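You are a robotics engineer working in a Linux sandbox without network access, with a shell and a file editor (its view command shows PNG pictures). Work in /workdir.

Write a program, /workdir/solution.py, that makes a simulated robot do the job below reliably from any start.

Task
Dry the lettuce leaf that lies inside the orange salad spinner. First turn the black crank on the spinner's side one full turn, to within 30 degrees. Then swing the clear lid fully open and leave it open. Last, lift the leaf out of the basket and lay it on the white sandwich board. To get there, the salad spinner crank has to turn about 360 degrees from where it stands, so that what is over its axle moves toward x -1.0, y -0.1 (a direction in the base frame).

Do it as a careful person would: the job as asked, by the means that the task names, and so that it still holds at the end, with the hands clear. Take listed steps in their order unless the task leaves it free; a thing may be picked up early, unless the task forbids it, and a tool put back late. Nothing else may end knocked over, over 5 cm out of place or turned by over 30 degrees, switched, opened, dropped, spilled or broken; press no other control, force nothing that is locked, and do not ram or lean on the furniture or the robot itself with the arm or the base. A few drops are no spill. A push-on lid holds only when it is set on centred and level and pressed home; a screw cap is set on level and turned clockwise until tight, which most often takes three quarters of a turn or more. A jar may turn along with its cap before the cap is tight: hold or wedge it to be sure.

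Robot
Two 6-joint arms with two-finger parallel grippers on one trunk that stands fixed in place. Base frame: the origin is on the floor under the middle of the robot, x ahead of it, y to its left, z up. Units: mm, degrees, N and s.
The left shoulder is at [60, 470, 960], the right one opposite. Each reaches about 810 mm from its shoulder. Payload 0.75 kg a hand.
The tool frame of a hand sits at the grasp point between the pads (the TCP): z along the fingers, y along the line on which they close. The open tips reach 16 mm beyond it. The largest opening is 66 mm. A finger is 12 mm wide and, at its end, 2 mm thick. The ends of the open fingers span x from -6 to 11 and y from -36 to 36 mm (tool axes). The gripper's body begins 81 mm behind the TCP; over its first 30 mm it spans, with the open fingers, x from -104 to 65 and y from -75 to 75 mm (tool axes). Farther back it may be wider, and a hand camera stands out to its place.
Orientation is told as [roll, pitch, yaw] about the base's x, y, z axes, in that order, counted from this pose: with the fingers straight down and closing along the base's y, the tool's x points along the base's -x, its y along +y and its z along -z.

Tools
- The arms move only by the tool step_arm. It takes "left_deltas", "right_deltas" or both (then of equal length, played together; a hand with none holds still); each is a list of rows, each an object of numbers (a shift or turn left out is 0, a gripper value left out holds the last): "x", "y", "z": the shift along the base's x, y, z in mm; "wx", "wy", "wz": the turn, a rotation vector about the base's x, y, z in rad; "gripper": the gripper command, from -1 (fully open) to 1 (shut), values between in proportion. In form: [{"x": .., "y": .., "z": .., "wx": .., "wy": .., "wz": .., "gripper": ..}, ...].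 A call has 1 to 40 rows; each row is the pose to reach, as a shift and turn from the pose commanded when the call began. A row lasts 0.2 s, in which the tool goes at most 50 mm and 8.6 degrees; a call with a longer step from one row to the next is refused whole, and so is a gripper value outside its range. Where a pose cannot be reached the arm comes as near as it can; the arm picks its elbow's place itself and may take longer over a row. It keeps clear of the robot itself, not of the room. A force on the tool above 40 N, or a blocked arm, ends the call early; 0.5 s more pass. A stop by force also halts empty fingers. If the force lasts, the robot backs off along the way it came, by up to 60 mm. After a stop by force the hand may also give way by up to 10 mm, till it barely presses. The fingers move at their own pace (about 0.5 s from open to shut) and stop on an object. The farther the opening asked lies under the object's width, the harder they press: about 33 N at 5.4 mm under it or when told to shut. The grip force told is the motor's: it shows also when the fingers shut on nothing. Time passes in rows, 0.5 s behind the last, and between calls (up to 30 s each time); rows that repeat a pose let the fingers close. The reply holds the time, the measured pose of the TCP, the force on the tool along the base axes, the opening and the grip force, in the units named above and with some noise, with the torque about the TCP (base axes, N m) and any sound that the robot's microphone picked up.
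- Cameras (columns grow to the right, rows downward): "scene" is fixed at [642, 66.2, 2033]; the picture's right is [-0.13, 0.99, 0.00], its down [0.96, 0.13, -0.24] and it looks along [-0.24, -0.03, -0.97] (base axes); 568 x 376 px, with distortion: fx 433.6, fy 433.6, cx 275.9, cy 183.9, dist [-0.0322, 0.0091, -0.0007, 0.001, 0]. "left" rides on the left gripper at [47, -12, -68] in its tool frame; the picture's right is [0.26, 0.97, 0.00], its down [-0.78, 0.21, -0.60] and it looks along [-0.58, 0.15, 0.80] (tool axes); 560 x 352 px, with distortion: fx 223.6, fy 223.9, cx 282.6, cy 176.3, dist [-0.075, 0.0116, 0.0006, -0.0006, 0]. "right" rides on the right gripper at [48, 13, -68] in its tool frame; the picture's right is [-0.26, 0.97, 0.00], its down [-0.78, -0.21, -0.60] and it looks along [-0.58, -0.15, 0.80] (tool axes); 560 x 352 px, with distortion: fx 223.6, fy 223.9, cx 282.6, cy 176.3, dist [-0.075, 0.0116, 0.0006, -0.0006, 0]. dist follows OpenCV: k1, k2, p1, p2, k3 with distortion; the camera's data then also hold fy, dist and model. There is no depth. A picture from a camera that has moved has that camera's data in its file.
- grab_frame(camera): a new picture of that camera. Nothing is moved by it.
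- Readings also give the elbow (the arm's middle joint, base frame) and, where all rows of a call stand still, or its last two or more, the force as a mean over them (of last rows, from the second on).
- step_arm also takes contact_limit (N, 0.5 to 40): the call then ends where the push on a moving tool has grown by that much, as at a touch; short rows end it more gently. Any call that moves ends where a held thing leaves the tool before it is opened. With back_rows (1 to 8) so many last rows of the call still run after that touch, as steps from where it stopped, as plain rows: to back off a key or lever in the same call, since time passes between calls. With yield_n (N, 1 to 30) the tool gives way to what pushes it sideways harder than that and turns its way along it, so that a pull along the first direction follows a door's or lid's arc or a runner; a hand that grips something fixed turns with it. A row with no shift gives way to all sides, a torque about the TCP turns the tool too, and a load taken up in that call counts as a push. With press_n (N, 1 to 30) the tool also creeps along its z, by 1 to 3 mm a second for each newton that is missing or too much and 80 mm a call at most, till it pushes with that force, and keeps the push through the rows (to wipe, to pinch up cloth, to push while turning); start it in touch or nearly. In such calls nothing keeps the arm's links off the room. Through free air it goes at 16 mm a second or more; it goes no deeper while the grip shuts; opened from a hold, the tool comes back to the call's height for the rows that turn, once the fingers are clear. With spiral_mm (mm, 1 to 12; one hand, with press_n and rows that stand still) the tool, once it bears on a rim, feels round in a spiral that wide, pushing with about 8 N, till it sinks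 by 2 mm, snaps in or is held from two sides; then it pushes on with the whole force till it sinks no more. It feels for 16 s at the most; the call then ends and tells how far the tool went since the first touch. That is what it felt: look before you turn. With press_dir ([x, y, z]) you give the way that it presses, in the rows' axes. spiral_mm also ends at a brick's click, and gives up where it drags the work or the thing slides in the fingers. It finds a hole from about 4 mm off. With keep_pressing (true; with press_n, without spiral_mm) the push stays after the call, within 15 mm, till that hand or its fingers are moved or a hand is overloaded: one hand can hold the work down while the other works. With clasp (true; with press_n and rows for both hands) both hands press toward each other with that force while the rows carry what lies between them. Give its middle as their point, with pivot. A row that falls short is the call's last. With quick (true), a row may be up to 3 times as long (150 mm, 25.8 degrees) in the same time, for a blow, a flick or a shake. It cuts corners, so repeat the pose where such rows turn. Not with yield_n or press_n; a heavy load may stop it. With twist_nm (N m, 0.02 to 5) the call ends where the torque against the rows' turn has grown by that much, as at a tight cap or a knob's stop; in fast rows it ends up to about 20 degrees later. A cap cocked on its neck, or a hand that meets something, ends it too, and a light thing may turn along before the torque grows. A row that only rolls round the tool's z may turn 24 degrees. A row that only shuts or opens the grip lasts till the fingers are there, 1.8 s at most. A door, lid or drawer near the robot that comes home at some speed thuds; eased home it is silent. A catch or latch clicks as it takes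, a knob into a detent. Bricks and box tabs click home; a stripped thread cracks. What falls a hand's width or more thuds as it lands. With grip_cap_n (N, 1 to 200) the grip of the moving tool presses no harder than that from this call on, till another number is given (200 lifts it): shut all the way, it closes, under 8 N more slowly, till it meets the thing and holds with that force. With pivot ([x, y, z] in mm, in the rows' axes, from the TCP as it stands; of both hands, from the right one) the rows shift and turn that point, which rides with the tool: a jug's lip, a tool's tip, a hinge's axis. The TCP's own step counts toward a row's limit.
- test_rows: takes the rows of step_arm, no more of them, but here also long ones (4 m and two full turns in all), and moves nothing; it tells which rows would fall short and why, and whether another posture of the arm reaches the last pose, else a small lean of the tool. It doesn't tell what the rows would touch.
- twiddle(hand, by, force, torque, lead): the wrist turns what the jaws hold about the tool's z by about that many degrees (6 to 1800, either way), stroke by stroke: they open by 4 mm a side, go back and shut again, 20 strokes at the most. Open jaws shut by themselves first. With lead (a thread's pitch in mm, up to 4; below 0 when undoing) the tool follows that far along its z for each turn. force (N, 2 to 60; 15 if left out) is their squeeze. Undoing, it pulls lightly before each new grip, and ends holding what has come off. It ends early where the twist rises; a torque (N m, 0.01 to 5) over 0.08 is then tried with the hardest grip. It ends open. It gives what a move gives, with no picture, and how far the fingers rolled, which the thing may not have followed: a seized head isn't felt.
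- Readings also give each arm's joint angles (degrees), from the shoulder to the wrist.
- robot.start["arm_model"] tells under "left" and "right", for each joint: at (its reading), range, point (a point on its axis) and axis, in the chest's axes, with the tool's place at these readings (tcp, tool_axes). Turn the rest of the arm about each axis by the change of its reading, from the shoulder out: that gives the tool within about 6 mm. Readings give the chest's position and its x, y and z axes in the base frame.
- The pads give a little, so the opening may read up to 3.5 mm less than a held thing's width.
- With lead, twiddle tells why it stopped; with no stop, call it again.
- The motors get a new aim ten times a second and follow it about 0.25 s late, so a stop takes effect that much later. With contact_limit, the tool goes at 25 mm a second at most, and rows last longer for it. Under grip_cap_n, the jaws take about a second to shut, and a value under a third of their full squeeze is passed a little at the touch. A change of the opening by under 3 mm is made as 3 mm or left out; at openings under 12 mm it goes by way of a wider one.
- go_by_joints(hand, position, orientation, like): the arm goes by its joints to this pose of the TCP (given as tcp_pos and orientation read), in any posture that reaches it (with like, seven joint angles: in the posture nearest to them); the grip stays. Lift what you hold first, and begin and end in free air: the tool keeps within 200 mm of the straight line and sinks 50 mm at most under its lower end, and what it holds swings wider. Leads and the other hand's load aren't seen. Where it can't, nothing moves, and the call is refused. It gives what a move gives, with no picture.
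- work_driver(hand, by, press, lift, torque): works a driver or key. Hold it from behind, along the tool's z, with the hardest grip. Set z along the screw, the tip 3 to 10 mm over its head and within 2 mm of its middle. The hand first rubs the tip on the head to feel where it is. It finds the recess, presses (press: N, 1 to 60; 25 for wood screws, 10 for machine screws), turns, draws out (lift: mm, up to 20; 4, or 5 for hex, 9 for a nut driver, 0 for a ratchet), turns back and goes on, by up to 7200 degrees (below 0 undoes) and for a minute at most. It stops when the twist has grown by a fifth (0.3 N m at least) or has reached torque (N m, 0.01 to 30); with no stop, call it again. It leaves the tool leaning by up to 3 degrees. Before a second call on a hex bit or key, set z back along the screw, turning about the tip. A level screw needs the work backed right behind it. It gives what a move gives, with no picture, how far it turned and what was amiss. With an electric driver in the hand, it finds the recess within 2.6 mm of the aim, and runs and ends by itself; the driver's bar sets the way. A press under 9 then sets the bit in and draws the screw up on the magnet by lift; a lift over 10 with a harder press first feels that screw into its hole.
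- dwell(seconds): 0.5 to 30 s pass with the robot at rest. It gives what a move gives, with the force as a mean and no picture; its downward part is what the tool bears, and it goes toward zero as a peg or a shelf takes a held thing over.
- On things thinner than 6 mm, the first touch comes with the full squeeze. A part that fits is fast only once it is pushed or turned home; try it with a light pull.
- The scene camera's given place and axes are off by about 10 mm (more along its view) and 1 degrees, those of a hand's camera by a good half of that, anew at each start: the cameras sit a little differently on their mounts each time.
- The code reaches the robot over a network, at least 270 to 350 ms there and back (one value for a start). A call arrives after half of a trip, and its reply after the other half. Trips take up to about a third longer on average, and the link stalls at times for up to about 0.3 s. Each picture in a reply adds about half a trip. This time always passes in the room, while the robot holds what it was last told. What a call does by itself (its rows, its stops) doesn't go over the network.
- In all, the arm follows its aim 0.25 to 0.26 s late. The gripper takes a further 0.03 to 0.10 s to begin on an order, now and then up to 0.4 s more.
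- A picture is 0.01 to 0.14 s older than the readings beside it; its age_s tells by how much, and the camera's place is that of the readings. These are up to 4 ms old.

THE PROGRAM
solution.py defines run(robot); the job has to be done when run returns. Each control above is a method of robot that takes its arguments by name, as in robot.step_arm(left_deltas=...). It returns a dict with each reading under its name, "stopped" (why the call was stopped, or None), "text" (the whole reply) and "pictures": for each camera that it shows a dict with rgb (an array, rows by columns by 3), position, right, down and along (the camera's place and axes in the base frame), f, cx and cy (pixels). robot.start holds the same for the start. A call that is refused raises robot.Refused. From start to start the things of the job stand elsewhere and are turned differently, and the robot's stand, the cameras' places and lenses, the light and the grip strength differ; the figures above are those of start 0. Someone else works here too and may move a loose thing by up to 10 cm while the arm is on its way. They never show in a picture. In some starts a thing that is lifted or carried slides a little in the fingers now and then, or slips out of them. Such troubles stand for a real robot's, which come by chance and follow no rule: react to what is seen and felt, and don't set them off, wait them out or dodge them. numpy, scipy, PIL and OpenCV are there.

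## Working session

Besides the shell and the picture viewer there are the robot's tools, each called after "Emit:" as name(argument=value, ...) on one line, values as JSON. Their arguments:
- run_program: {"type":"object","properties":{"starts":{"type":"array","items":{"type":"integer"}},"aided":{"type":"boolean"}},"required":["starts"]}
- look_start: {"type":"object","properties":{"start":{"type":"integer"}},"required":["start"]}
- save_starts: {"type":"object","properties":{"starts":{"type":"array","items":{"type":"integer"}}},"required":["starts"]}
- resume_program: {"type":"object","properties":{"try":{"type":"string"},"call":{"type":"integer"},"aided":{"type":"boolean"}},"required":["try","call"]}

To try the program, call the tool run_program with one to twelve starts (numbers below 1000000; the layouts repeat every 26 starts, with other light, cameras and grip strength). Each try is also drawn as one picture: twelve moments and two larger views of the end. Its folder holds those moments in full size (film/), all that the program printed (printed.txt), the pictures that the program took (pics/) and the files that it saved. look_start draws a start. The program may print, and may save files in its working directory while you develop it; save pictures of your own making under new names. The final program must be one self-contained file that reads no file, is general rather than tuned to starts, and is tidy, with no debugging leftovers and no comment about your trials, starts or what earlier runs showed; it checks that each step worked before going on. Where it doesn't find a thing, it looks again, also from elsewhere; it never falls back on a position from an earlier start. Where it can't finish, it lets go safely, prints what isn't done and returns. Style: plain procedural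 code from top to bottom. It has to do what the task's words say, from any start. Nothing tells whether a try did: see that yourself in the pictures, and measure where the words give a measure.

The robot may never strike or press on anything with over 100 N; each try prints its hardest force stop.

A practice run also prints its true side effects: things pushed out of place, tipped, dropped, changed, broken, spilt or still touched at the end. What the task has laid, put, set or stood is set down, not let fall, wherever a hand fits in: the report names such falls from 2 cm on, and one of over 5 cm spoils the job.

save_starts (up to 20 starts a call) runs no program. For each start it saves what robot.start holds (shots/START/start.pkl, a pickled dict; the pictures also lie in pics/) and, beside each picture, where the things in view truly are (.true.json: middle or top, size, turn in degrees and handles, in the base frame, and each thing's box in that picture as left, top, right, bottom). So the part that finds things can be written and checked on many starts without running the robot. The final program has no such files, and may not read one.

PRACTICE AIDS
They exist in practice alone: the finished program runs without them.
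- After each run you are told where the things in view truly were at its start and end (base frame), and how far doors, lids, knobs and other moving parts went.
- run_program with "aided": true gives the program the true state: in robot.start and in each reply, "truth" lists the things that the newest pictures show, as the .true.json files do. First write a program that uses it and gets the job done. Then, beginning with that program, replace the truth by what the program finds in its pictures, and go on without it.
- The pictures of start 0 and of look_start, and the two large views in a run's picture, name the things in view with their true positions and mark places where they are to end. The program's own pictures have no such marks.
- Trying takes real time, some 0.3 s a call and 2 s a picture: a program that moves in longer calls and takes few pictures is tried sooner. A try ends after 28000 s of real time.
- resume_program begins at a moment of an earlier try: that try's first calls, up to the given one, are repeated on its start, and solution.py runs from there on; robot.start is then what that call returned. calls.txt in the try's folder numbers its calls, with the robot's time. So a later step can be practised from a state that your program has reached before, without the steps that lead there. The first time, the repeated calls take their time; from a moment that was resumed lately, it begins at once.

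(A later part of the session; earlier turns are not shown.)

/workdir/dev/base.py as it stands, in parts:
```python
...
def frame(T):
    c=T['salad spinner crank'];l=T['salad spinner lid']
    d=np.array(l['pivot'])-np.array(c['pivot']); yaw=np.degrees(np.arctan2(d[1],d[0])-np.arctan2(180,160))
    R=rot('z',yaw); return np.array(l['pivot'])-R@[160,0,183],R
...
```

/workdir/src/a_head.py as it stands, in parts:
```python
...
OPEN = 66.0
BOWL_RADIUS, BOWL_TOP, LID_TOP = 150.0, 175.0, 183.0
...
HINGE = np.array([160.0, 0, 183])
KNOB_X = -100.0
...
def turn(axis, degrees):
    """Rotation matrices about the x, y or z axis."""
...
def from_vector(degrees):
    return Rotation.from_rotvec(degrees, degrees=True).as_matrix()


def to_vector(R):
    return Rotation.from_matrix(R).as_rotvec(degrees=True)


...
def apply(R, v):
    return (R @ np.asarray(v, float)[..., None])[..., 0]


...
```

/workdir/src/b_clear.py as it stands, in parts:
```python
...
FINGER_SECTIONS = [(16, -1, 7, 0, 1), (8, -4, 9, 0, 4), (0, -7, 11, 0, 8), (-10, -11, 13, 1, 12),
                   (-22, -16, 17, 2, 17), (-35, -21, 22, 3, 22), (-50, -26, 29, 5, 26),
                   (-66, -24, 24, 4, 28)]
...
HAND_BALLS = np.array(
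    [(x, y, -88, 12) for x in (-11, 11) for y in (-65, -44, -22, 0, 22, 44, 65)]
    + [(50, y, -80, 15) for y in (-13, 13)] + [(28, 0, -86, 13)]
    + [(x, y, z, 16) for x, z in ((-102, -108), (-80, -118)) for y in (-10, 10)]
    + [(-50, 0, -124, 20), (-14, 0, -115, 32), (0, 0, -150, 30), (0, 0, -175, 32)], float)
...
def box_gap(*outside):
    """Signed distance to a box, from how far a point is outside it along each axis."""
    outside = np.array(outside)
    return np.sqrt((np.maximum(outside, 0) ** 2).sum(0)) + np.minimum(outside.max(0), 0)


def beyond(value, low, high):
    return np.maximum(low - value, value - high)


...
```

```bash
cd /workdir && cat src/b_clear.py src/c_move.py dev/log.py dev/collect.py
```

```text
# ---------------------------------------------------------------- clearance

# A finger's cross-sections: tool z, its span in x, and its span outward from the pad.
FINGER_SECTIONS = [(16, -1, 7, 0, 1), (8, -4, 9, 0, 4), (0, -7, 11, 0, 8), (-10, -11, 13, 1, 12),
                   (-22, -16, 17, 2, 17), (-35, -21, 22, 3, 22), (-50, -26, 29, 5, 26),
                   (-66, -24, 24, 4, 28)]
# Balls (x, y, z, radius) that cover the rail, both cameras, the motor and the wrist.
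HAND_BALLS = np.array(
    [(x, y, -88, 12) for x in (-11, 11) for y in (-65, -44, -22, 0, 22, 44, 65)]
    + [(50, y, -80, 15) for y in (-13, 13)] + [(28, 0, -86, 13)]
    + [(x, y, z, 16) for x, z in ((-102, -108), (-80, -118)) for y in (-10, 10)]
    + [(-50, 0, -124, 20), (-14, 0, -115, 32), (0, 0, -150, 30), (0, 0, -175, 32)], float)


def hand_balls(opening):
    fingers = [(x, side * (opening / 2 + y), z, 0) for z, x0, x1, y0, y1 in FINGER_SECTIONS
               for x in (x0, x1) for y in (y0, y1) for side in (-1, 1)]
    return np.vstack([fingers, HAND_BALLS])


def box_gap(*outside):
    """Signed distance to a box, from how far a point is outside it along each axis."""
    outside = np.array(outside)
    return np.sqrt((np.maximum(outside, 0) ** 2).sum(0)) + np.minimum(outside.max(0), 0)


def beyond(value, low, high):
    return np.maximum(low - value, value - high)


def gaps(P, crank, lid):
    """Distances from points in the spinner's frame to the table and to the spinner's parts."""
    x, y, z = np.moveaxis(P, -1, 0)
    cx, cy, cz = np.moveaxis((P - AXLE) @ turn("y", -crank), -1, 0)
    lx, ly, lz = np.moveaxis((P - HINGE) @ turn("y", lid) + HINGE, -1, 0)
    out = np.hypot(x, y)
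    return {
        "table": z - BOARD_TOP,
        "things on the table": box_gap(z - 55, -100 - y, BOWL_RADIUS - out),
        "bowl": box_gap(beyond(out, BASKET_RADIUS, BOWL_RADIUS), z - BOWL_TOP),
        "floor": box_gap(out - BOWL_RADIUS, z - BASKET_FLOOR),
        "hinge": box_gap(beyond(x, 145, 175), abs(y) - 25, z - 188),
        "gearbox": box_gap(abs(x) - 22, beyond(y, -175, -145), z - 155),
        "arm": box_gap(abs(cx) - 8, beyond(cy, -10, 0), beyond(cz, -10, 76)),
        "handle": box_gap(np.hypot(cx, cz - CRANK_RADIUS) - 11, beyond(cy, -80, -10)),
        "lid": box_gap(np.hypot(lx, ly) - BOWL_RADIUS, beyond(lz, BOWL_TOP, LID_TOP)),
        "knob": box_gap(np.hypot(lx - KNOB_X, ly) - 18, beyond(lz, LID_TOP, 218)),
    }


def clearance(job, hand, q, opening=OPEN, ignore=(), crank=None, lid=None):
    """The least distance of the arm and hand from everything else, for each row of q.

    Only the fingers may come near the parts named in ignore.
    """
    x = job["x"]
    crank = x[AT["crank"]][0] if crank is None else crank
    lid = x[AT["lid"]][0] if lid is None else lid
    elbow, wrist = arm_chain(hand, q + x[AT[hand + " joints"]])[:2]
    p, R = tool_pose(x, hand, q)
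    balls = hand_balls(opening)
    share = np.linspace(0, 1, 8)[:, None]
    P = np.concatenate([p[..., None, :] + balls[:, :3] @ flip(R),
                        wrist[..., None, :] + share * (elbow - wrist)[..., None, :]], -2)
    radius = np.r_[balls[:, 3], np.full(len(share), 38.0)]
    origin, axes = spinner_pose(x)
    from_shoulder = P - SHOULDER[hand]
    own_base = box_gap(length(from_shoulder[..., :2]) - 75, from_shoulder[..., 2] - 60)
    own_deck = box_gap(P[..., 0] - 175, abs(P[..., 1]) - 590, P[..., 2] - 845)
    least = np.minimum(own_base, own_deck)
    for name, gap in gaps((P - origin) @ axes, crank, lid).items():
        least = np.minimum(least, np.where(radius > 0, gap, np.inf) if name in ignore else gap)
    return (least - radius).min(-1)


# ---------------------------------------------------------------- moving

def read_joints(job, hand):
    reply = job["reply"]
    R = Rotation.from_euler("xyz", reply[hand + "_orientation"], degrees=True).as_matrix()
    return arm_joints(hand, np.array(reply[hand + "_tcp_pos"], float), R @ DOWN)


def read_pose(job, hand):
    return pose_at(job, hand, read_joints(job, hand))


def dead_band(q):
    """How far each joint sags from its command, and how far friction lets it trail."""
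    upper, fore = np.sin(np.radians([q[1] + 11.3, q[1] + q[2]]))
    tool = arm_chain("left", np.r_[0, q[1:]])[3][0, 2]
    shoulder_load = 0.6 * upper + 0.3 * fore + 0.1 * tool
    elbow_load = 0.75 * fore + 0.25 * tool
    return (np.array([0, 2 * shoulder_load, 0.7 * elbow_load, 0, 0, 0]),
            np.array([0.15, 0.5 + abs(shoulder_load), 0.45, 0.15, 0.3, 0.15]))


def send(job, hand, commands, opening=None, **options):
    """Command joint angles row by row, as tool poses. False if the arm stopped on the way."""
    poses, last = [], job["command"][hand]
    for q in commands:
        pose = arm_chain(hand, q)[2:]
        poses += zip(*between(last, pose, 48, 8.3))
        last = pose
    for first in range(0, len(poses), 40):
        p0, R0 = job["command"][hand]
        rows = []
        for p, R in poses[first:first + 40]:
            numbers = np.r_[p - p0, np.radians(to_vector(R @ R0.T))].tolist()
            rows.append(dict(zip(("x", "y", "z", "wx", "wy", "wz"), numbers)))
            if opening is not None:
                rows[-1]["gripper"] = 1 - 2 * opening / OPEN
        reply = job["reply"] = job["robot"].step_arm(**{hand + "_deltas": rows}, **options)
        if reply["stopped"] or "out of reach" in reply["text"]:
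            job["command"][hand] = arm_chain(hand, read_joints(job, hand))[2:]
            return False
        job["command"][hand] = (p, R)
    return True


def follow(job, hand, path, opening=None, **options):
    """Lead the joints along a path, commanding each ahead by its sag and friction."""
    at = read_joints(job, hand)
    sag, friction = dead_band(at)
    lead = np.clip((arm_joints(hand, *job["command"][hand]) - at + sag) / friction, -1, 1)
    commands = []
    for q in path:
        lead = np.clip(lead + (q - at) / 0.06, -1, 1)
        sag, friction = dead_band(q)
        commands.append(q - sag + lead * friction)
        at = q
    return send(job, hand, commands, opening, **options)


def joint_path(corners):
    pace = np.array([3.5, 3.5, 4.5, 7, 7, 8])
    legs = [np.linspace(a, b, int((abs(b - a) / pace).max()) + 2)[1:]
            for a, b in zip(corners, corners[1:])]
    return np.vstack(legs)


def plan_way(job, hand, goal, wanted=30.0):
    """A short joint path to goal that keeps clear of everything, or None."""
    start = read_joints(job, hand)
    opening = job["reply"][hand + "_opening"]
    ends = np.array([start, goal])
    end_gaps, end_places = clearance(job, hand, ends, opening), arm_chain(hand, ends)[2]
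    random = np.random.default_rng(0)
    scatter = np.array([12, 18, 22, 25, 25, 25])
    routes = [ends]
    for k in range(400):
        share = np.sort(random.uniform(0, 1, (1 + k % 2, 1)), 0)
        stops = start + share * (goal - start) + scatter * random.normal(size=(len(share), 6))
        routes.append(np.vstack([start, np.clip(stops, JOINT_LOW + 8, JOINT_HIGH - 4), goal]))
    routes.sort(key=lambda route: length(np.diff(route, axis=0) / scatter).sum())
    for route in routes:
        path = joint_path(route)
        away = length(arm_chain(hand, path)[2][:, None] - end_places)
        needed = np.minimum(wanted, (end_gaps - 2 + 0.25 * away).min(1))
        if (clearance(job, hand, path, opening) >= needed).all():
            return path
    return None


import pickle, types
np.set_printoptions(precision=1, suppress=True, linewidth=200)
LOG = []
def logged(robot):
    last = dict(robot.start); LOG.append(('start', dict(last), None))
    def wrap(name):
        def f(**kw):
            r = getattr(robot, name)(**kw)
            if name == 'grab_frame': e = dict(last, **r)
            else: last.clear(); last.update(r); e = dict(r)
            LOG.append((name, e, kw))
            x = [l for l in r['text'].split('\n') if not l.startswith(('left_', 'right_', 'chest', 'taken', 'left joints', 'right joints', 'clock'))]
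            if x: print('  [call %d]' % (len(LOG) - 1), ' | '.join(x)[:200])
            return r
        return f
    return types.SimpleNamespace(start=robot.start, Refused=robot.Refused, **{n: wrap(n) for n in ('step_arm', 'grab_frame', 'dwell', 'test_rows', 'go_by_joints')})
def save(): pickle.dump(LOG, open('log.pkl', 'wb'))
def things(r): return {x['name']: x for x in r.get('truth') or []}
def true_spinner(T):
    c = T['salad spinner crank']; l = T['salad spinner lid']
    d = np.array(l['pivot']) - np.array(c['pivot']); yaw = np.degrees(np.arctan2(d[1], d[0]) - np.arctan2(180, 160))
    R = turn('z', yaw)
    return np.r_[(np.array(l['pivot']) - R @ HINGE + np.array(c['pivot']) - R @ AXLE) / 2, yaw]
def aided_job(robot):
    robot = logged(robot)
    job = {'robot': robot, 'reply': robot.start, 'x': np.zeros(ENDS[-1]), 'command': {}}
    for h in HANDS:
        q = read_joints(job, h); job['command'][h] = arm_chain(h, q - .8 * dead_band(q)[0])[2:]
    job['x'][AT['spinner']] = true_spinner(things(robot.start))
    return job
def run(robot):
    job=aided_job(robot);robot=job['robot']
    rng=np.random.default_rng(int(abs(job['x'][1])*10))
    for h in HANDS:
        home=read_joints(job,h)
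        pic=robot.start['pictures'][h];p0,R0=arm_chain(h,home)[2:]
        c=R0.T@(pic['position']-p0);A=R0.T@np.array([pic['right'],pic['down'],pic['along']]).T
        N=30000
        R=Rotation.random(N,random_state=rng).as_matrix()
        tg=np.array([[0,-200,140],[-90,0,190],[0,0,120],[0,-220,190.]])[rng.integers(0,4,N)]
        d=R@(A@unit(np.array([0,-.25,1])))
        p=tg-d*rng.uniform(120,330,(N,1))-R@c
        q=joints_for(job,h,p,R);ok=(joint_room(q)>5)&(q[:,2]>55)&(abs(q[:,3])<130)&(R[:,2,2]<0.1)&(p[:,0]<150)&(p[:,2]>110)
        q=q[ok][:1500]
        if len(q): q=q[clearance(job,h,q)>35][:12]
        left=list(q);n=0
        while left:
            at=read_joints(job,h);g=left.pop(int(np.argmin([abs(a-at).max() for a in left])))
            path=plan_way(job,h,g)
            if path is None: print('no way');continue
            follow(job,h,path,[66,66,40,66,20,66][n%6]);n+=1
            robot.grab_frame(camera=h)
        path=plan_way(job,h,home)
        if path is not None: follow(job,h,path,66)
        print(h,n)
    save()
```

View /workdir/start0/pics/000_scene.png

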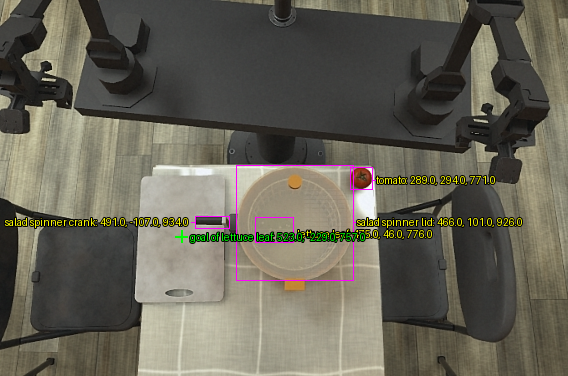

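```bash
cd /workdir && ls runs/011_start0 runs/011_start0/* | head -60; cat dev/e6.py; cat tab.py cam.py mont.py
```

```text
runs/011_start0/calls.txt
runs/011_start0/film.png
runs/011_start0/log.pkl
runs/011_start0/printed.txt
runs/011_start0/solution.py

runs/011_start0:
calls.txt
film
film.png
log.pkl
pics
printed.txt
solution.py

runs/011_start0/film:
00_0s.png
01_10s.png
02_16s.png
03_27s.png
04_33s.png
05_39s.png
06_44s.png
07_56s.png
08_69s.png
09_83s.png
10_90s.png
11_90s.png

runs/011_start0/pics:
000_left.json
000_left.png
000_right.json
000_right.png
000_scene.json
000_scene.png
006_left.json
006_left.png
008_left.json
008_left.png
011_left.json
011_left.png
013_left.json
013_left.png
016_left.json
016_left.png
018_left.json
018_left.png
021_left.json
021_left.png
023_left.json
023_left.png
026_left.json
026_left.png
028_left.json
028_left.png
031_left.json
031_left.png
033_left.json
033_left.png
def run(robot):
    init2(robot)
    R=rot('z',-35)@rot('x',75)@rot('z',90)@DOWN
    P=np.array([470,60,875.])
    e=np.array([400,30,1110.])
    Rl=rot('z',-50)@rot('y',-2)@DOWN
    jmove('left',ik('left',e-Rl@[47.5,-12.5,-68],Rl));show('left');grab('left')
    h='right'
    jmove(h,ik(h,P+[0,-120,30],R));line(h,[(P,R)]);q=ik(h,P,R)
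    for k in range(17):
        q[5]=-168+k*21
        jmove(h,q);grab('left')
    save()
import json,pickle,numpy as np,glob,os
def truth(i):
    T={}
    for c in ('scene','left','right'):
        for t in json.load(open(f'shots/{i}/pics/000_{c}.true.json'))['things']: T.setdefault(t['name'],t)
    return T
def ids(): return sorted(int(p.split('/')[1]) for p in glob.glob('shots/*/start.pkl'))
def frame(T):
    c=T['salad spinner crank'];l=T['salad spinner lid']
    d=np.array(l['pivot'])-np.array(l['handles'][0]); yaw=np.arctan2(d[1],d[0])
    ex=np.array([np.cos(yaw),np.sin(yaw),0]);ey=np.array([-ex[1],ex[0],0])
    O=np.array(l['pivot'])-160*ex; O[2]=c['pivot'][2]-133
    return O,yaw,np.array([ex,ey,[0,0,1]]).T
if __name__=='__main__':
  np.set_printoptions(precision=1,suppress=True,linewidth=200)
  L=[]
  for i in ids():
    T=truth(i)
    s=pickle.load(open(f'shots/{i}/start.pkl','rb'))
    c=T['salad spinner crank'];l=T['salad spinner lid'];f=T['lettuce leaf'];b=T['board']
    O,yaw,R=frame(T)
    loc=lambda p:R.T@(np.array(p)-O)
    L.append(np.r_[loc(c['pivot']),loc(c['handles'][0]),loc(c['centre']),loc(l['pivot']),loc(l['handles'][0]),loc(f['centre'])])
    print(i,O.round(),round(np.degrees(yaw),1),'board',loc(b['top']).round(),round((b['yaw']-np.degrees(yaw)+90)%180-90),c['now'],l['now'],'cam',s['pictures']['scene']['position'].round(), s['pictures']['scene']['f'],s['pictures']['right']['f'],np.round(s['left_tcp_pos']),np.round(s['right_tcp_pos']))
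  L=np.array(L);print(L.mean(0).reshape(-1,3));print(L.std(0).reshape(-1,3))
exec(open('dev/base.py').read())
def axes(p): return Rot.from_matrix(np.array([p['right'],p['down'],p['along']]).T).as_matrix()
def K(p): return np.array([[p['f'],0,p['cx']],[0,p['fy'],p['cy']],[0,0,1]])
def projc(p,X): return cv2.projectPoints(np.array(X,float).reshape(-1,3),np.zeros(3),np.zeros(3),K(p),np.array(p['dist'],float))[0][:,0]
def rayc(p,uv):
    n=cv2.undistortPoints(np.array(uv,float).reshape(-1,1,2),K(p),np.array(p['dist'],float))[:,0];return np.c_[n,np.ones(len(n))]
def shots(d,c):
    return [(r,r['pictures'][c]) for t,r,_ in pickle.load(open(d+'/log.pkl','rb')) if c in r['pictures']]
def intool(r,p,h):
    t,R=pose(r,h);return R.T@(p['position']-t),R.T@axes(p)
import sys,glob
from PIL import Image,ImageDraw
def mont(files,out,cols=3,scale=1):
    ims=[Image.open(f).convert('RGB') for f in files]
    w=int(max(i.width for i in ims)*scale);h=int(max(i.height for i in ims)*scale)
    M=Image.new('RGB',(w*cols,h*((len(ims)+cols-1)//cols)))
    for j,(i,f) in enumerate(zip(ims,files)):
        i=i.resize((int(i.width*scale),int(i.height*scale)),Image.BICUBIC)
        ImageDraw.Draw(i).text((3,3),f[-40:],fill=(255,255,0))
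        M.paste(i,(w*(j%cols),h*(j//cols)))
    M.save(out)
if __name__=='__main__': mont(sys.argv[4:],sys.argv[1],int(sys.argv[2]),float(sys.argv[3]))
```

```bash
cd /workdir && cat > lidsim.py <<'EOF'
exec(open('src/a_head.py').read());exec(open('src/b_clear.py').read())
np.set_printoptions(precision=1,suppress=True,linewidth=200)
S=np.array(FINGER_SECTIONS,float)
def finger_pts():
    P=[]
    for z in np.r_[np.arange(16,-10,-2.),np.arange(-10,-67,-4.)]:
        x0,x1,y0,y1=[np.interp(-z,-S[:,0],S[:,k]) for k in (1,2,3,4)]
        for x in np.linspace(x0,x1,5):
            P+=[(x,y0,z),(x,y1,z)]
        P+=[(x0,(y0+y1)/2,z),(x1,(y0+y1)/2,z)]
    return np.array(P)
FP=finger_pts()
def finger(side,opening): return (FP+[0,opening/2,0])*[1,side,1]
def lid_sdf(P,th):
    lx,ly,lz=np.moveaxis((P-HINGE)@turn('y',th)+HINGE,-1,0)
    k=np.hypot(lx+100,ly)
    return box_gap(np.hypot(lx,ly)-150,beyond(lz,175,183)),box_gap(k-7.5,beyond(lz,183,203)),box_gap(k-18,beyond(lz,203,217))
def bowl_sdf(P): return box_gap(beyond(np.hypot(P[...,0],P[...,1]),120,150),P[...,2]-175)
def hookR(side,f,beta,pitch,rho):
    # side=+1: comes from +y ; f = sign of tool y of finger A
    z=np.array([1.,0,0]);y=np.array([0,side*np.cos(np.radians(rho)),np.sin(np.radians(rho))])*f
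    return turn('z',-side*beta)@turn('y',pitch)@np.array([np.cross(y,z),y,z]).T
if __name__=='__main__':
  for f in (1,-1):
    print('f',f)
    for beta in (15,30,45,60,75,90):
        for pitch in (15,20,25,30,35):
            out=[]
            for rho in (0,15,30,45,60,75):
                R=hookR(1,f,beta,pitch,rho);d=turn('z',-beta)[:,0]
                tip=np.array([-100,0,190.])-8.5*d
                p=tip-R@[3,f*33.5,16]
                A=p+finger(f,66)@R.T;B=p+finger(-f,66)@R.T
                l,s,h=[g.min() for g in lid_sdf(A,0)]
                b=(np.hypot(B[:,0],B[:,1])-150).min()
                hb=p+HAND_BALLS[:,:3]@R.T;o=(np.minimum(lid_sdf(hb,0)[0],bowl_sdf(hb))-HAND_BALLS[:,3]).min()
                out.append('%3.0f %3.0f B%3.0f h%3.0f'%(l,h,b,o))
            print(beta,pitch,' | '.join(out))
EOF
python3 lidsim.py
```

```text
f 1
15 15   3   2 B-11 h 50 |   3   1 B -8 h 49 |   3   0 B -9 h 47 |   4   0 B-13 h 45 |   5   1 B-17 h 44 |   6   3 B-22 h 42
15 20   3   0 B-11 h 51 |   3  -0 B -7 h 50 |   4  -1 B -7 h 49 |   4  -0 B -9 h 47 |   5   0 B-13 h 44 |   6   2 B-17 h 43
15 25   3  -1 B-11 h 52 |   3  -1 B -7 h 51 |   4  -2 B -5 h 50 |   4  -1 B -6 h 48 |   5  -0 B -8 h 45 |   6   0 B-12 h 44
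15 30   4  -2 B-12 h 53 |   4  -2 B -6 h 52 |   4  -3 B -3 h 51 |   4  -3 B -2 h 49 |   5  -2 B -4 h 47 |   6  -1 B -7 h 46
15 35   4  -3 B-12 h 55 |   4  -4 B -5 h 54 |   4  -4 B -1 h 52 |   4  -4 B  1 h 50 |   5  -3 B -0 h 49 |   6  -1 B -2 h 49
30 15   2   2 B -0 h 43 |   3   1 B  1 h 44 |   3   0 B -1 h 41 |   4   0 B -7 h 38 |   5   1 B-14 h 34 |   6   3 B-21 h 31
30 20   3   0 B -0 h 46 |   3  -0 B  2 h 46 |   4  -1 B  1 h 43 |   4  -0 B -4 h 39 |   5   0 B-10 h 35 |   6   2 B-17 h 33
30 25   3  -1 B -1 h 49 |   3  -1 B  3 h 47 |   4  -2 B  3 h 43 |   4  -1 B -0 h 40 |   5  -0 B -6 h 37 |   6   0 B-12 h 34
30 30   4  -2 B -1 h 50 |   4  -2 B  4 h 48 |   4  -3 B  5 h 44 |   4  -3 B  3 h 41 |   5  -2 B -2 h 38 |   6  -1 B -7 h 37
30 35   4  -3 B -1 h 52 |   4  -4 B  4 h 49 |   4  -4 B  7 h 46 |   4  -4 B  5 h 43 |   5  -3 B  2 h 41 |   6  -1 B -3 h 40
45 15   1   2 B  8 h 32 |   3   1 B  8 h 36 |   3   0 B  4 h 31 |   4   0 B -3 h 26 |   5   1 B-12 h 22 |   6   3 B-22 h 18
45 20   3   0 B  8 h 37 |   3  -0 B  9 h 38 |   4  -1 B  6 h 33 |   4  -0 B -0 h 28 |   5   0 B -9 h 23 |   6   2 B-18 h 19
45 25   3  -1 B  8 h 42 |   3  -1 B 10 h 38 |   4  -2 B  8 h 34 |   4  -1 B  3 h 29 |   5  -0 B -5 h 24 |   6   0 B-14 h 22
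45 30   4  -2 B  7 h 44 |   4  -2 B 11 h 40 |   4  -3 B 10 h 35 |   4  -3 B  5 h 30 |   5  -2 B -2 h 27 |   6  -1 B-10 h 26
45 35   4  -3 B  7 h 46 |   4  -4 B 11 h 42 |   4  -4 B 11 h 37 |   4  -4 B  8 h 33 |   5  -3 B  2 h 31 |   6  -1 B -6 h 31
60 15  -1   2 B 14 h 21 |   1   1 B 13 h 24 |   3   0 B  8 h 18 |   4   0 B -1 h 12 |   5   1 B-12 h  6 |   6   3 B-25 h  1
60 20   3   0 B 13 h 28 |   3  -0 B 14 h 26 |   4  -1 B  9 h 20 |   4  -0 B  1 h 13 |   5   0 B -9 h  7 |   6   2 B-21 h  4
60 25   3  -1 B 13 h 32 |   3  -1 B 14 h 27 |   4  -2 B 10 h 21 |   4  -1 B  3 h 14 |   5  -0 B -7 h 10 |   6   0 B-18 h  9
60 30   4  -2 B 13 h 34 |   4  -2 B 15 h 28 |   4  -3 B 12 h 22 |   4  -3 B  5 h 17 |   5  -2 B -4 h 14 |   6  -1 B-15 h 14
60 35   4  -3 B 13 h 37 |   4  -4 B 16 h 31 |   4  -4 B 13 h 25 |   4  -4 B  7 h 21 |   5  -3 B -1 h 20 |   6  -1 B-11 h 17
75 15  -1   2 B 16 h 14 |   1   1 B 15 h 10 |   3   0 B  8 h  2 |   4   0 B -1 h -5 |   5   1 B-14 h-12 |   6   3 B-29 h-14
75 20   3   0 B 16 h 18 |   3  -0 B 15 h 11 |   4  -1 B  9 h  4 |   4  -0 B -0 h -4 |   5   0 B-12 h-11 |   6   2 B-26 h -8
75 25   3  -1 B 16 h 19 |   3  -1 B 16 h 12 |   4  -2 B 10 h  4 |   4  -1 B  1 h -3 |   5  -0 B-10 h -4 |   6   0 B-24 h -6
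75 30   4  -2 B 16 h 21 |   4  -2 B 16 h 14 |   4  -3 B 11 h  7 |   4  -3 B  3 h  3 |   5  -2 B -8 h  4 |   6  -1 B-21 h -4
75 35   4  -3 B 16 h 25 |   4  -4 B 16 h 18 |   4  -4 B 12 h 13 |   4  -4 B  4 h 10 |   5  -3 B -6 h  7 |   6  -1 B-19 h  3
90 15  -1   2 B 17 h  0 |   1   1 B 14 h -8 |   3   0 B  7 h-17 |   4   0 B -4 h-21 |   5   1 B-18 h-21 |   6   3 B-34 h-29
90 20   3   0 B 17 h  1 |   3  -0 B 14 h -7 |   4  -1 B  7 h-15 |   4  -0 B -4 h-18 |   5   0 B-17 h-19 |   6   2 B-33 h-21
90 25   3  -1 B 17 h  3 |   3  -1 B 14 h -6 |   4  -2 B  7 h-14 |   4  -1 B -3 h-11 |   5  -0 B-16 h-17 |   6   0 B-31 h-19
90 30   4  -2 B 17 h  7 |   4  -2 B 14 h -1 |   4  -3 B  8 h -4 |   4  -3 B -2 h -5 |   5  -2 B-15 h-15 |   6  -1 B-29 h -9
90 35   4  -3 B 17 h 13 |   4  -4 B 14 h  7 |   4  -4 B  8 h  5 |   4  -4 B -1 h -2 |   5  -3 B-13 h -5 |   6  -1 B-28 h  0
f -1
15 15  -2   3 B-11 h 51 |  -1   2 B -8 h 51 |   2   1 B -9 h 52 |   4   1 B-13 h 52 |   5   2 B-17 h 51 |   6   3 B-22 h 51
15 20   2   2 B-11 h 53 |   3   1 B -7 h 53 |   4   0 B -7 h 54 |   4   0 B -9 h 54 |   5   1 B-13 h 53 |   6   2 B-17 h 53
15 25   3   0 B-11 h 55 |   3  -0 B -7 h 56 |   4  -1 B -5 h 56 |   4  -1 B -6 h 56 |   5  -0 B -8 h 56 |   6   1 B-12 h 56
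15 30   4  -0 B-12 h 58 |   4  -1 B -6 h 59 |   4  -2 B -3 h 59 |   4  -2 B -2 h 59 |   5  -2 B -4 h 58 |   6  -1 B -7 h 58
15 35   4  -1 B-12 h 61 |   4  -2 B -5 h 62 |   4  -3 B -1 h 62 |   4  -3 B  1 h 62 |   5  -3 B -0 h 61 |   6  -2 B -2 h 60
30 15  -2   3 B -0 h 42 |  -1   2 B  1 h 44 |   1   1 B -1 h 45 |   4   1 B -7 h 46 |   5   2 B-14 h 45 |   6   3 B-21 h 45
30 20   2   2 B -0 h 45 |   3   1 B  2 h 47 |   4   0 B  1 h 48 |   4   0 B -4 h 48 |   5   1 B-10 h 48 |   6   2 B-17 h 47
30 25   3   0 B -1 h 48 |   3  -0 B  3 h 51 |   4  -1 B  3 h 52 |   4  -1 B -0 h 51 |   5  -0 B -6 h 50 |   6   1 B-12 h 50
30 30   4  -0 B -1 h 52 |   4  -1 B  4 h 54 |   4  -2 B  5 h 55 |   4  -2 B  3 h 54 |   5  -2 B -2 h 54 |   6  -1 B -7 h 52
30 35   4  -1 B -1 h 56 |   4  -2 B  4 h 58 |   4  -3 B  7 h 59 |   4  -3 B  5 h 58 |   5  -3 B  2 h 57 |   6  -2 B -3 h 55
45 15  -3   3 B  8 h 31 |  -1   2 B  8 h 33 |   1   1 B  4 h 36 |   4   1 B -3 h 37 |   5   2 B-12 h 36 |   6   3 B-22 h 35
45 20   2   2 B  8 h 34 |   3   1 B  9 h 38 |   4   0 B  6 h 40 |   4   0 B -0 h 40 |   5   1 B -9 h 39 |   6   2 B-18 h 39
45 25   3   0 B  8 h 39 |   3  -0 B 10 h 43 |   4  -1 B  8 h 45 |   4  -1 B  3 h 44 |   5  -0 B -5 h 43 |   6   1 B-14 h 41
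45 30   4  -0 B  7 h 44 |   4  -1 B 11 h 48 |   4  -2 B 10 h 49 |   4  -2 B  5 h 48 |   5  -2 B -2 h 47 |   6  -1 B-10 h 44
45 35   4  -1 B  7 h 49 |   4  -2 B 11 h 53 |   4  -3 B 11 h 53 |   4  -3 B  8 h 52 |   5  -3 B  2 h 50 |   6  -2 B -6 h 47
60 15  -4   3 B 14 h 18 |  -2   2 B 13 h 22 |   1   1 B  8 h 25 |   4   1 B -1 h 26 |   5   2 B-12 h 24 |   6   3 B-25 h 24
60 20   2   2 B 13 h 24 |   3   1 B 14 h 29 |   4   0 B  9 h 31 |   4   0 B  1 h 30 |   5   1 B -9 h 29 |   6   2 B-21 h 26
60 25   3   0 B 13 h 30 |   3  -0 B 14 h 35 |   4  -1 B 10 h 36 |   4  -1 B  3 h 35 |   5  -0 B -7 h 33 |   6   1 B-18 h 28
60 30   4  -0 B 13 h 37 |   4  -1 B 15 h 42 |   4  -2 B 12 h 42 |   4  -2 B  5 h 40 |   5  -2 B -4 h 37 |   6  -1 B-15 h 32
60 35   4  -1 B 13 h 44 |   4  -2 B 16 h 48 |   4  -3 B 13 h 47 |   4  -3 B  7 h 45 |   5  -3 B -1 h 39 |   6  -2 B-11 h 38
75 15  -4   3 B 16 h  9 |  -2   2 B 15 h 14 |   1   1 B  8 h 15 |   4   1 B -1 h 13 |   5   2 B-14 h  8 |   6   3 B-29 h  1
75 20   2   2 B 16 h 17 |   3   1 B 15 h 22 |   4   0 B  9 h 21 |   4   0 B -0 h 19 |   5   1 B-12 h 11 |   6   2 B-26 h  2
75 25   3   0 B 16 h 26 |   3  -0 B 16 h 30 |   4  -1 B 10 h 27 |   4  -1 B  1 h 23 |   5  -0 B-10 h 12 |   6   1 B-24 h  7
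75 30   4  -0 B 16 h 35 |   4  -1 B 16 h 36 |   4  -2 B 11 h 35 |   4  -2 B  3 h 25 |   5  -2 B -8 h 14 |   6  -1 B-21 h 12
75 35   4  -1 B 16 h 43 |   4  -2 B 16 h 43 |   4  -3 B 12 h 39 |   4  -3 B  4 h 26 |   5  -3 B -6 h 18 |   6  -2 B-19 h 18
90 15  -4   3 B 17 h  8 |  -2   2 B 14 h  7 |   1   1 B  6 h  3 |   4   1 B -5 h -8 |   5   2 B-19 h-17 |   6   3 B-35 h-19
90 20   2   2 B 17 h 17 |   3   1 B 14 h 16 |   4   0 B  7 h  8 |   4   0 B -4 h -4 |   5   1 B-18 h-15 |   6   2 B-33 h-17
90 25   3   0 B 17 h 26 |   3  -0 B 14 h 23 |   4  -1 B  7 h 12 |   4  -1 B -3 h -1 |   5  -0 B-16 h-13 |   6   1 B-31 h-16
90 30   4  -0 B 17 h 35 |   4  -1 B 14 h 29 |   4  -2 B  8 h 14 |   4  -2 B -2 h  1 |   5  -2 B-15 h -9 |   6  -1 B-29 h -7
90 35   4  -1 B 17 h 43 |   4  -2 B 14 h 31 |   4  -3 B  8 h 16 |   4  -3 B -1 h  2 |   5  -3 B-13 h -1 |   6  -2 B-28 h  5
```

```bash
cd /workdir && cat > src/f_lid.py <<'EOF'
# ---------------------------------------------------------------- the lid

def aimed(heading, pitch, roll):
    """Tool axes that point along a heading, tipped down by pitch; at roll 0 they close level."""
    return turn("z", heading) @ turn("y", 90 + np.asarray(pitch)) @ turn("z", roll)


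def fingertip(finger, opening):
    """The tip of the finger on the tool's +y (1) or -y (-1) side, in the tool's frame."""
    return np.multiply.outer(opening, [0, finger / 2, 0]) + [3, 0, 16]


def with_lid(angle, p):
    return HINGE + apply(turn("y", angle), p - HINGE)


def lid_course(side, finger, slant, end_place, end_heading, end_pitch):
    """Rows of lid angle, TCP, tool axes and opening that swing the lid open.

    The knob cannot be held all the way, and the lid drops when let go. So one finger hooks
    under the knob's head from the given side and lifts, the other closes in under the rim and
    takes the lid over, and then pushes it past its balance.
    """
    level = 90 - 90 * side * finger
    keys = np.array([[0, slant, 22, 18, 0, OPEN],
                     [25, slant - 6, 8, 65, 0, OPEN],
                     [25, slant - 6, 8, 65, 0, 40],
                     [25, slant - 6, 8, 65, 22, 40]])
    rows = np.arange(LID_STAGES[2] + 1)
    angle, slants, pitch, roll, back, opening = (
        np.interp(rows, [0, *LID_STAGES[:3]], column) for column in keys.T)
    R = turn("y", angle) @ aimed(-side * slants, pitch, level + side * roll)
    hook = [KNOB_X, 0, 191] - 7 * turn("z", -side * slant)[:, 0] + np.outer(back, [0.2, side, 0])
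    p = with_lid(angle, hook) - apply(R, fingertip(finger, opening))

    share = np.linspace(0, 1, LID_STAGES[3] - LID_STAGES[2] + 1)[1:]
    push_angle = angle[-1] + share * (99 - angle[-1])
    push_opening = np.minimum(opening[-1] + 130 * share, OPEN)
    end_R = aimed(-side * end_heading, end_pitch, level + side * (90 - end_place))
    push_R = from_vector(np.outer(share, to_vector(end_R @ R[-1].T))) @ R[-1]
    x, y, z = with_lid(-angle[-1], p[-1] + R[-1] @ fingertip(-finger, opening[-1]))
    first_place = np.degrees(np.arctan2(side * y, -x))
    place = np.radians(first_place + share**2 * (end_place - first_place))
    early = np.minimum(4 * share, 1)
    out = np.hypot(x, y) + early * (115 - np.hypot(x, y))
    prop = np.c_[-out * np.cos(place), side * out * np.sin(place), z + early * (BOWL_TOP - 2 - z)]
    push_p = with_lid(push_angle, prop) - apply(push_R, fingertip(-finger, push_opening))
    return (np.r_[angle, push_angle], np.r_[p, push_p], np.r_[R, push_R],
            np.r_[opening, push_opening])


EOF
cat > lidsim2.py <<'EOF'
exec(open('lidsim.py').read().split("if __name__")[0])
LID_STAGES=(16,24,30,62)
exec(open('src/f_lid.py').read())
def simulate(course,f,dp=np.zeros(3),dR=np.eye(3),drift=np.zeros(3),verbose=False):
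    ang,p,R,w=course;th=0.;worst=0;drop=0
    for k in range(len(ang)):
        Rk=dR@R[k];pk=p[k]+dp+drift*min(k/16,1+ (k-16)/40)
        A=pk+finger(f,w[k])@Rk.T;B=pk+finger(-f,w[k])@Rk.T;H=pk+HAND_BALLS[:,:3]@Rk.T
        def gap(t):
            a=[g.min() for g in lid_sdf(A,t)];b=[g.min() for g in lid_sdf(B,t)];h=min((g-HAND_BALLS[:,3]).min() for g in lid_sdf(H,t))
            return np.array([a[0],a[2],b[0],b[2],h]),a[1]
        t=min(th+(ang[k]-ang[k-1] if k else 0),100);t0=t
        cand=[c for c in sorted(t+np.arange(-3,3.01,.15),key=lambda c:abs(c-t)) if c>=-1e-6]
        best=None
        for c in cand:
            g=gap(c)[0].min()
            if best is None or g>best[0]+.05: best=(g,c)
            if g>=0:break
        worst=min(worst,best[0]);t=best[1]
        if best[0]>=0 and t<92:
            while t>0 and gap(t-.15)[0].min()>=0:t-=.15
        th=max(t,0);drop=max(drop,t0-th)
        if verbose: print(k,'%.0f %.1f w%.0f'%(ang[k],th,w[k]),*gap(th),'bowl %.0f'%min(bowl_sdf(B).min(),(bowl_sdf(H)-HAND_BALLS[:,3]).min()))
        if th<ang[k]-15: break
    return th,worst,drop,k
if __name__=='__main__':
    print(simulate(lid_course(1,1,60,50,20,5),1,verbose=True))
    rng=np.random.default_rng(0)
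    for i in range(20):
        f=rng.choice([-1,1]);par=(1,f,rng.uniform(50,70),rng.uniform(15,75),rng.uniform(-10,50),rng.uniform(-10,25))
        dp=rng.normal(size=3)*1.5;dr=rng.normal(size=3)*3
        print(np.array(par),dp,dr,np.array(simulate(lid_course(*par),f,dp,from_vector(rng.normal(size=3)*1.5),dr)))
EOF
python3 lidsim2.py
```

```text
0 0 0.9 w66 [ 0.3  0.  13.9 56.5 23.5] -1.9485580723801856 bowl 12
1 2 2.3 w66 [ 1.1  0.  14.2 57.3 22.4] -1.880210619352547 bowl 12
2 3 3.9 w66 [ 1.1  0.  15.3 58.4 21.4] -1.7927620979393977 bowl 12
3 5 5.4 w66 [ 1.2  0.1 16.4 59.6 20.5] -1.6989580783504703 bowl 14
4 6 7.0 w66 [ 1.3  0.1 17.7 60.7 19.6] -1.599776422463627 bowl 18
5 8 8.6 w66 [ 1.4  0.2 19.1 61.9 18.7] -1.4962288659561587 bowl 23
6 9 10.1 w66 [ 1.5  0.4 20.5 63.1 17.9] -1.3893460183983182 bowl 28
7 11 11.7 w66 [ 1.6  0.5 22.  64.3 17.1] -1.2801640594153803 bowl 33
8 12 13.1 w66 [ 2.4  0.  22.9 64.9 16.1] -1.1860804352156311 bowl 38
9 14 14.7 w66 [ 2.5  0.3 24.6 66.  15.3] -1.075553783376539 bowl 44
10 16 15.8 w66 [ 4.7  0.1 24.3 65.3 13.8] -1.0239110785281724 bowl 49
11 17 17.3 w66 [ 4.8  0.3 26.2 66.4 13. ] -0.9292893129638768 bowl 54
12 19 18.9 w66 [ 5.   0.6 28.1 67.4 12.2] -0.8885070163187807 bowl 59
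13 20 20.3 w66 [ 5.8  0.2 29.3 67.8 11.2] -0.8640683636165889 bowl 64
14 22 21.9 w66 [ 6.   0.6 31.2 68.8 10.4] -0.8247494065832646 bowl 69
15 23 23.3 w66 [ 6.8  0.3 32.4 69.2  9.4] -0.8039329091470329 bowl 73
16 25 24.5 w66 [ 8.4  0.  32.9 68.8  8.2] -0.8058104358338252 bowl 78
17 25 24.5 w63 [ 8.4  0.  29.8 65.5  7.5] -0.805810435833826 bowl 80
18 25 24.5 w60 [ 8.4  0.  26.6 62.4  6.9] -0.8058104358338634 bowl 81
19 25 24.5 w56 [ 8.4  0.  23.4 59.2  6.3] -0.8058104358338634 bowl 83
20 25 24.5 w53 [ 8.4  0.  20.3 56.   5.9] -0.8058104358338252 bowl 85
21 25 24.5 w50 [ 8.4  0.  17.1 52.8  5.5] -0.8058104358338252 bowl 86
22 25 24.5 w46 [ 8.4  0.  14.  49.6  5.1] -0.8058104358338252 bowl 88
23 25 24.5 w43 [ 8.4  0.  10.9 46.4  4.8] -0.8058104358338252 bowl 90
24 25 24.5 w40 [ 8.4  0.   7.9 43.2  4.4] -0.8058104358338252 bowl 92
25 25 24.1 w40 [10.4  0.1  5.5 41.1  6.2] 1.5294238684013681 bowl 92
26 25 23.8 w40 [11.8  0.   3.9 39.8  8.2] 4.457474533245481 bowl 91
27 25 23.3 w40 [13.8  0.4  1.5 37.9 10.3] 7.699835208582783 bowl 91
28 25 23.2 w40 [14.4  1.4  0.7 37.6 12.4] 11.138977199473768 bowl 91
29 25 23.2 w40 [14.4  4.5  0.8 38.  14.5] 14.683127714347052 bowl 91
30 25 23.2 w40 [14.4  8.   0.8 38.6 16.6] 18.282440198755555 bowl 91
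31 27 25.5 w44 [21.   9.3  0.1 36.6 18.4] 20.265452971404233 bowl 102
32 30 27.8 w48 [27.4 11.1  0.  34.4 20.3] 24.207940681730967 bowl 113
33 32 30.3 w52 [32.5 13.6  0.  33.1 22.2] 29.063992666388096 bowl 124
34 34 32.9 w56 [35.7 17.6  0.8 32.4 24. ] 34.14616068471982 bowl 134
35 37 35.4 w60 [39.6 23.   0.7 31.1 25. ] 40.052467454055574 bowl 144
36 39 37.8 w64 [43.6 29.   0.2 29.8 25.6] 46.25342672105695 bowl 154
37 41 40.6 w66 [43.8 32.4  0.3 30.  26.7] 49.60210724076987 bowl 164
38 44 43.3 w66 [42.4 34.7  0.3 30.1 28. ] 51.678310335549824 bowl 173
39 46 45.7 w66 [41.2 37.1  0.4 30.6 29.7] 53.85910104120796 bowl 180
40 48 48.0 w66 [40.  39.8  0.5 31.  31.5] 56.17861571148791 bowl 187
41 50 50.3 w66 [38.9 42.6  0.6 31.6 33.3] 58.629902344627595 bowl 193
42 53 52.6 w66 [37.8 45.5  0.7 32.3 35.2] 61.205064105064686 bowl 200
43 55 54.8 w66 [37.5 48.8  0.1 32.4 36.7] 64.20641569888855 bowl 206
44 57 57.1 w66 [36.6 52.   0.2 33.3 38.6] 66.97526495879671 bowl 211
45 60 59.4 w66 [35.6 55.3  0.2 34.4 40.5] 69.8421585178405 bowl 216
46 62 61.7 w66 [34.8 58.7  0.3 35.6 42.4] 72.79851806744968 bowl 221
47 64 64.0 w66 [34.1 62.1  0.4 36.9 44.3] 75.83599750798565 bowl 225
48 67 66.3 w66 [33.4 65.7  0.5 38.4 46.1] 78.94660460985943 bowl 228
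49 69 68.6 w66 [32.7 69.3  0.6 40.1 47.9] 82.1227973064172 bowl 231
50 71 70.9 w66 [32.1 73.   0.5 41.9 49.6] 85.3575606497824 bowl 232
51 74 73.3 w66 [31.5 76.7  0.5 43.9 51.2] 88.64446900176591 bowl 234
52 76 75.6 w66 [31.  80.5  0.4 46.1 52.8] 91.97773666555412 bowl 234
53 78 77.9 w66 [30.6 84.2  0.3 48.4 54.3] 95.35225898075228 bowl 234
54 80 80.2 w66 [30.4 87.9  0.2 50.8 55.7] 98.76364492624145 bowl 234
55 83 82.5 w66 [30.3 91.6  0.2 53.5 56.9] 102.20824149183333 bowl 233
56 85 84.8 w66 [30.2 95.2  0.1 56.3 58.1] 105.68314946886235 bowl 231
57 87 87.1 w66 [30.2 98.7  0.  59.2 59.1] 109.18570415483714 bowl 229
58 90 89.6 w66 [ 29.9 102.3   0.6  62.7  60.5] 112.67832045759688 bowl 227
59 92 91.9 w66 [ 29.9 105.8   0.5  66.   61.2] 116.10517151745859 bowl 223
60 94 94.2 w66 [ 29.8 109.5   0.4  69.4  61.8] 119.48513181954935 bowl 219
61 97 96.5 w66 [ 29.7 113.1   0.4  72.9  62.1] 122.82340710212443 bowl 215
62 99 98.8 w66 [ 29.7 116.8   0.3  76.6  62.3] 126.1264198103404 bowl 210
(np.float64(98.84999999999998), 0, np.float64(0.4499999999999993), 62)
[ 1.   1.  55.4 17.5 -9.  18.5] [0.5 2.  1.4] [-2.1 -3.8 -1.9] [98.4  0.   0.9 62. ]
[ 1.   1.  64.6 25.5 41.8  9. ] [ 0.6  1.6 -0.2] [ 4.1 -2.   1.1] [101.   -3.8   3.   62. ]
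[ 1.   1.  63.7 54.  31.3  3.6] [-0.2  0.8  0.3] [ 1.1 -2.  -0.4] [99.  -2.9  2.7 62. ]
[ 1.   1.  56.4 50.7 10.3  3.7] [-0.5  2.2  2.9] [5.4 3.9 1.1] [101.3   0.    0.6  62. ]
[ 1.   1.  53.  42.  37.8 -1.9] [-1.  -0.7 -1.8] [ 5.2 -1.5  1. ] [101.3  -0.2   0.7  62. ]
[ 1.  -1.  57.3 21.3 27.7 22.5] [ 1.5 -0.9  2.7] [-4.  -2.   2.8] [97.   0.   0.6 62. ]
[ 1.  -1.  58.3 59.1 32.7 22.6] [ 0.9  1.9 -1.1] [ 5.1 -0.9  4.7] [101.3   0.    0.7  62. ]
[ 1.   1.  69.5 68.4 39.3  6.8] [-2.1  0.8  1.5] [-0.5 -3.2  2.6] [98.1 -2.3  3.1 62. ]
[ 1.  -1.  50.6 58.2 -9.  16.5] [ 0.3  1.  -1.1] [4.3 2.2 2.5] [101.    0.    0.7  62. ]
[ 1.   1.  55.2 29.5 43.3 -2.1] [-2.1  0.4 -0.9] [-3.1 -3.1  0.8] [97.   0.   0.4 62. ]
[ 1.   1.  57.4 48.2 25.6 19.7] [0.5 0.6 0.6] [ 1.1  1.  -1.1] [99.4  0.   0.6 62. ]
[ 1.   1.  51.6 54.2  6.4 14.6] [-0.8 -0.  -2.2] [ 0.9 -0.3 -3.6] [99.   0.   0.6 62. ]
[ 1.  -1.  55.4 66.8 42.9  7.9] [-2.2  2.5  1.4] [3.2 0.1 2.7] [99.7  0.   0.4 62. ]
[ 1.  -1.  65.  66.6  4.8 -5.1] [-0.3 -1.6  0.9] [-0.6 -1.3  1.6] [98.2  0.   0.6 62. ]
[ 1.   1.  51.8 73.9 24.3 -9.8] [-0.4  2.5 -1.9] [-1.8 -1.4  1.8] [97.3  0.   0.5 62. ]
[ 1.   1.  69.2 19.3 20.  16. ] [-0.7  0.2 -1.9] [-1.4  4.1  0.4] [98.2 -0.2  0.6 62. ]
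[ 1.  -1.  68.3 22.6 -5.6 -7.5] [ 4.6 -0.1 -3. ] [-1.9  2.  -1.5] [98.8  0.   0.6 62. ]
[ 1.   1.  65.8 20.6 24.7 -3.1] [ 1.8  2.4 -1.9] [-3.5 -5.3 -2.9] [98.2 -0.7  1.6 62. ]
[ 1.   1.  68.3 18.9 40.1  3.4] [-0.6  3.8 -0.5] [-3.7  0.6 -0.1] [97.6  0.   0.5 62. ]
[ 1.   1.  66.  34.3 37.8 -2.1] [ 3.5 -1.1 -0.7] [-3.2 -1.  -0. ] [98.5 -3.1  2.7 62. ]
```

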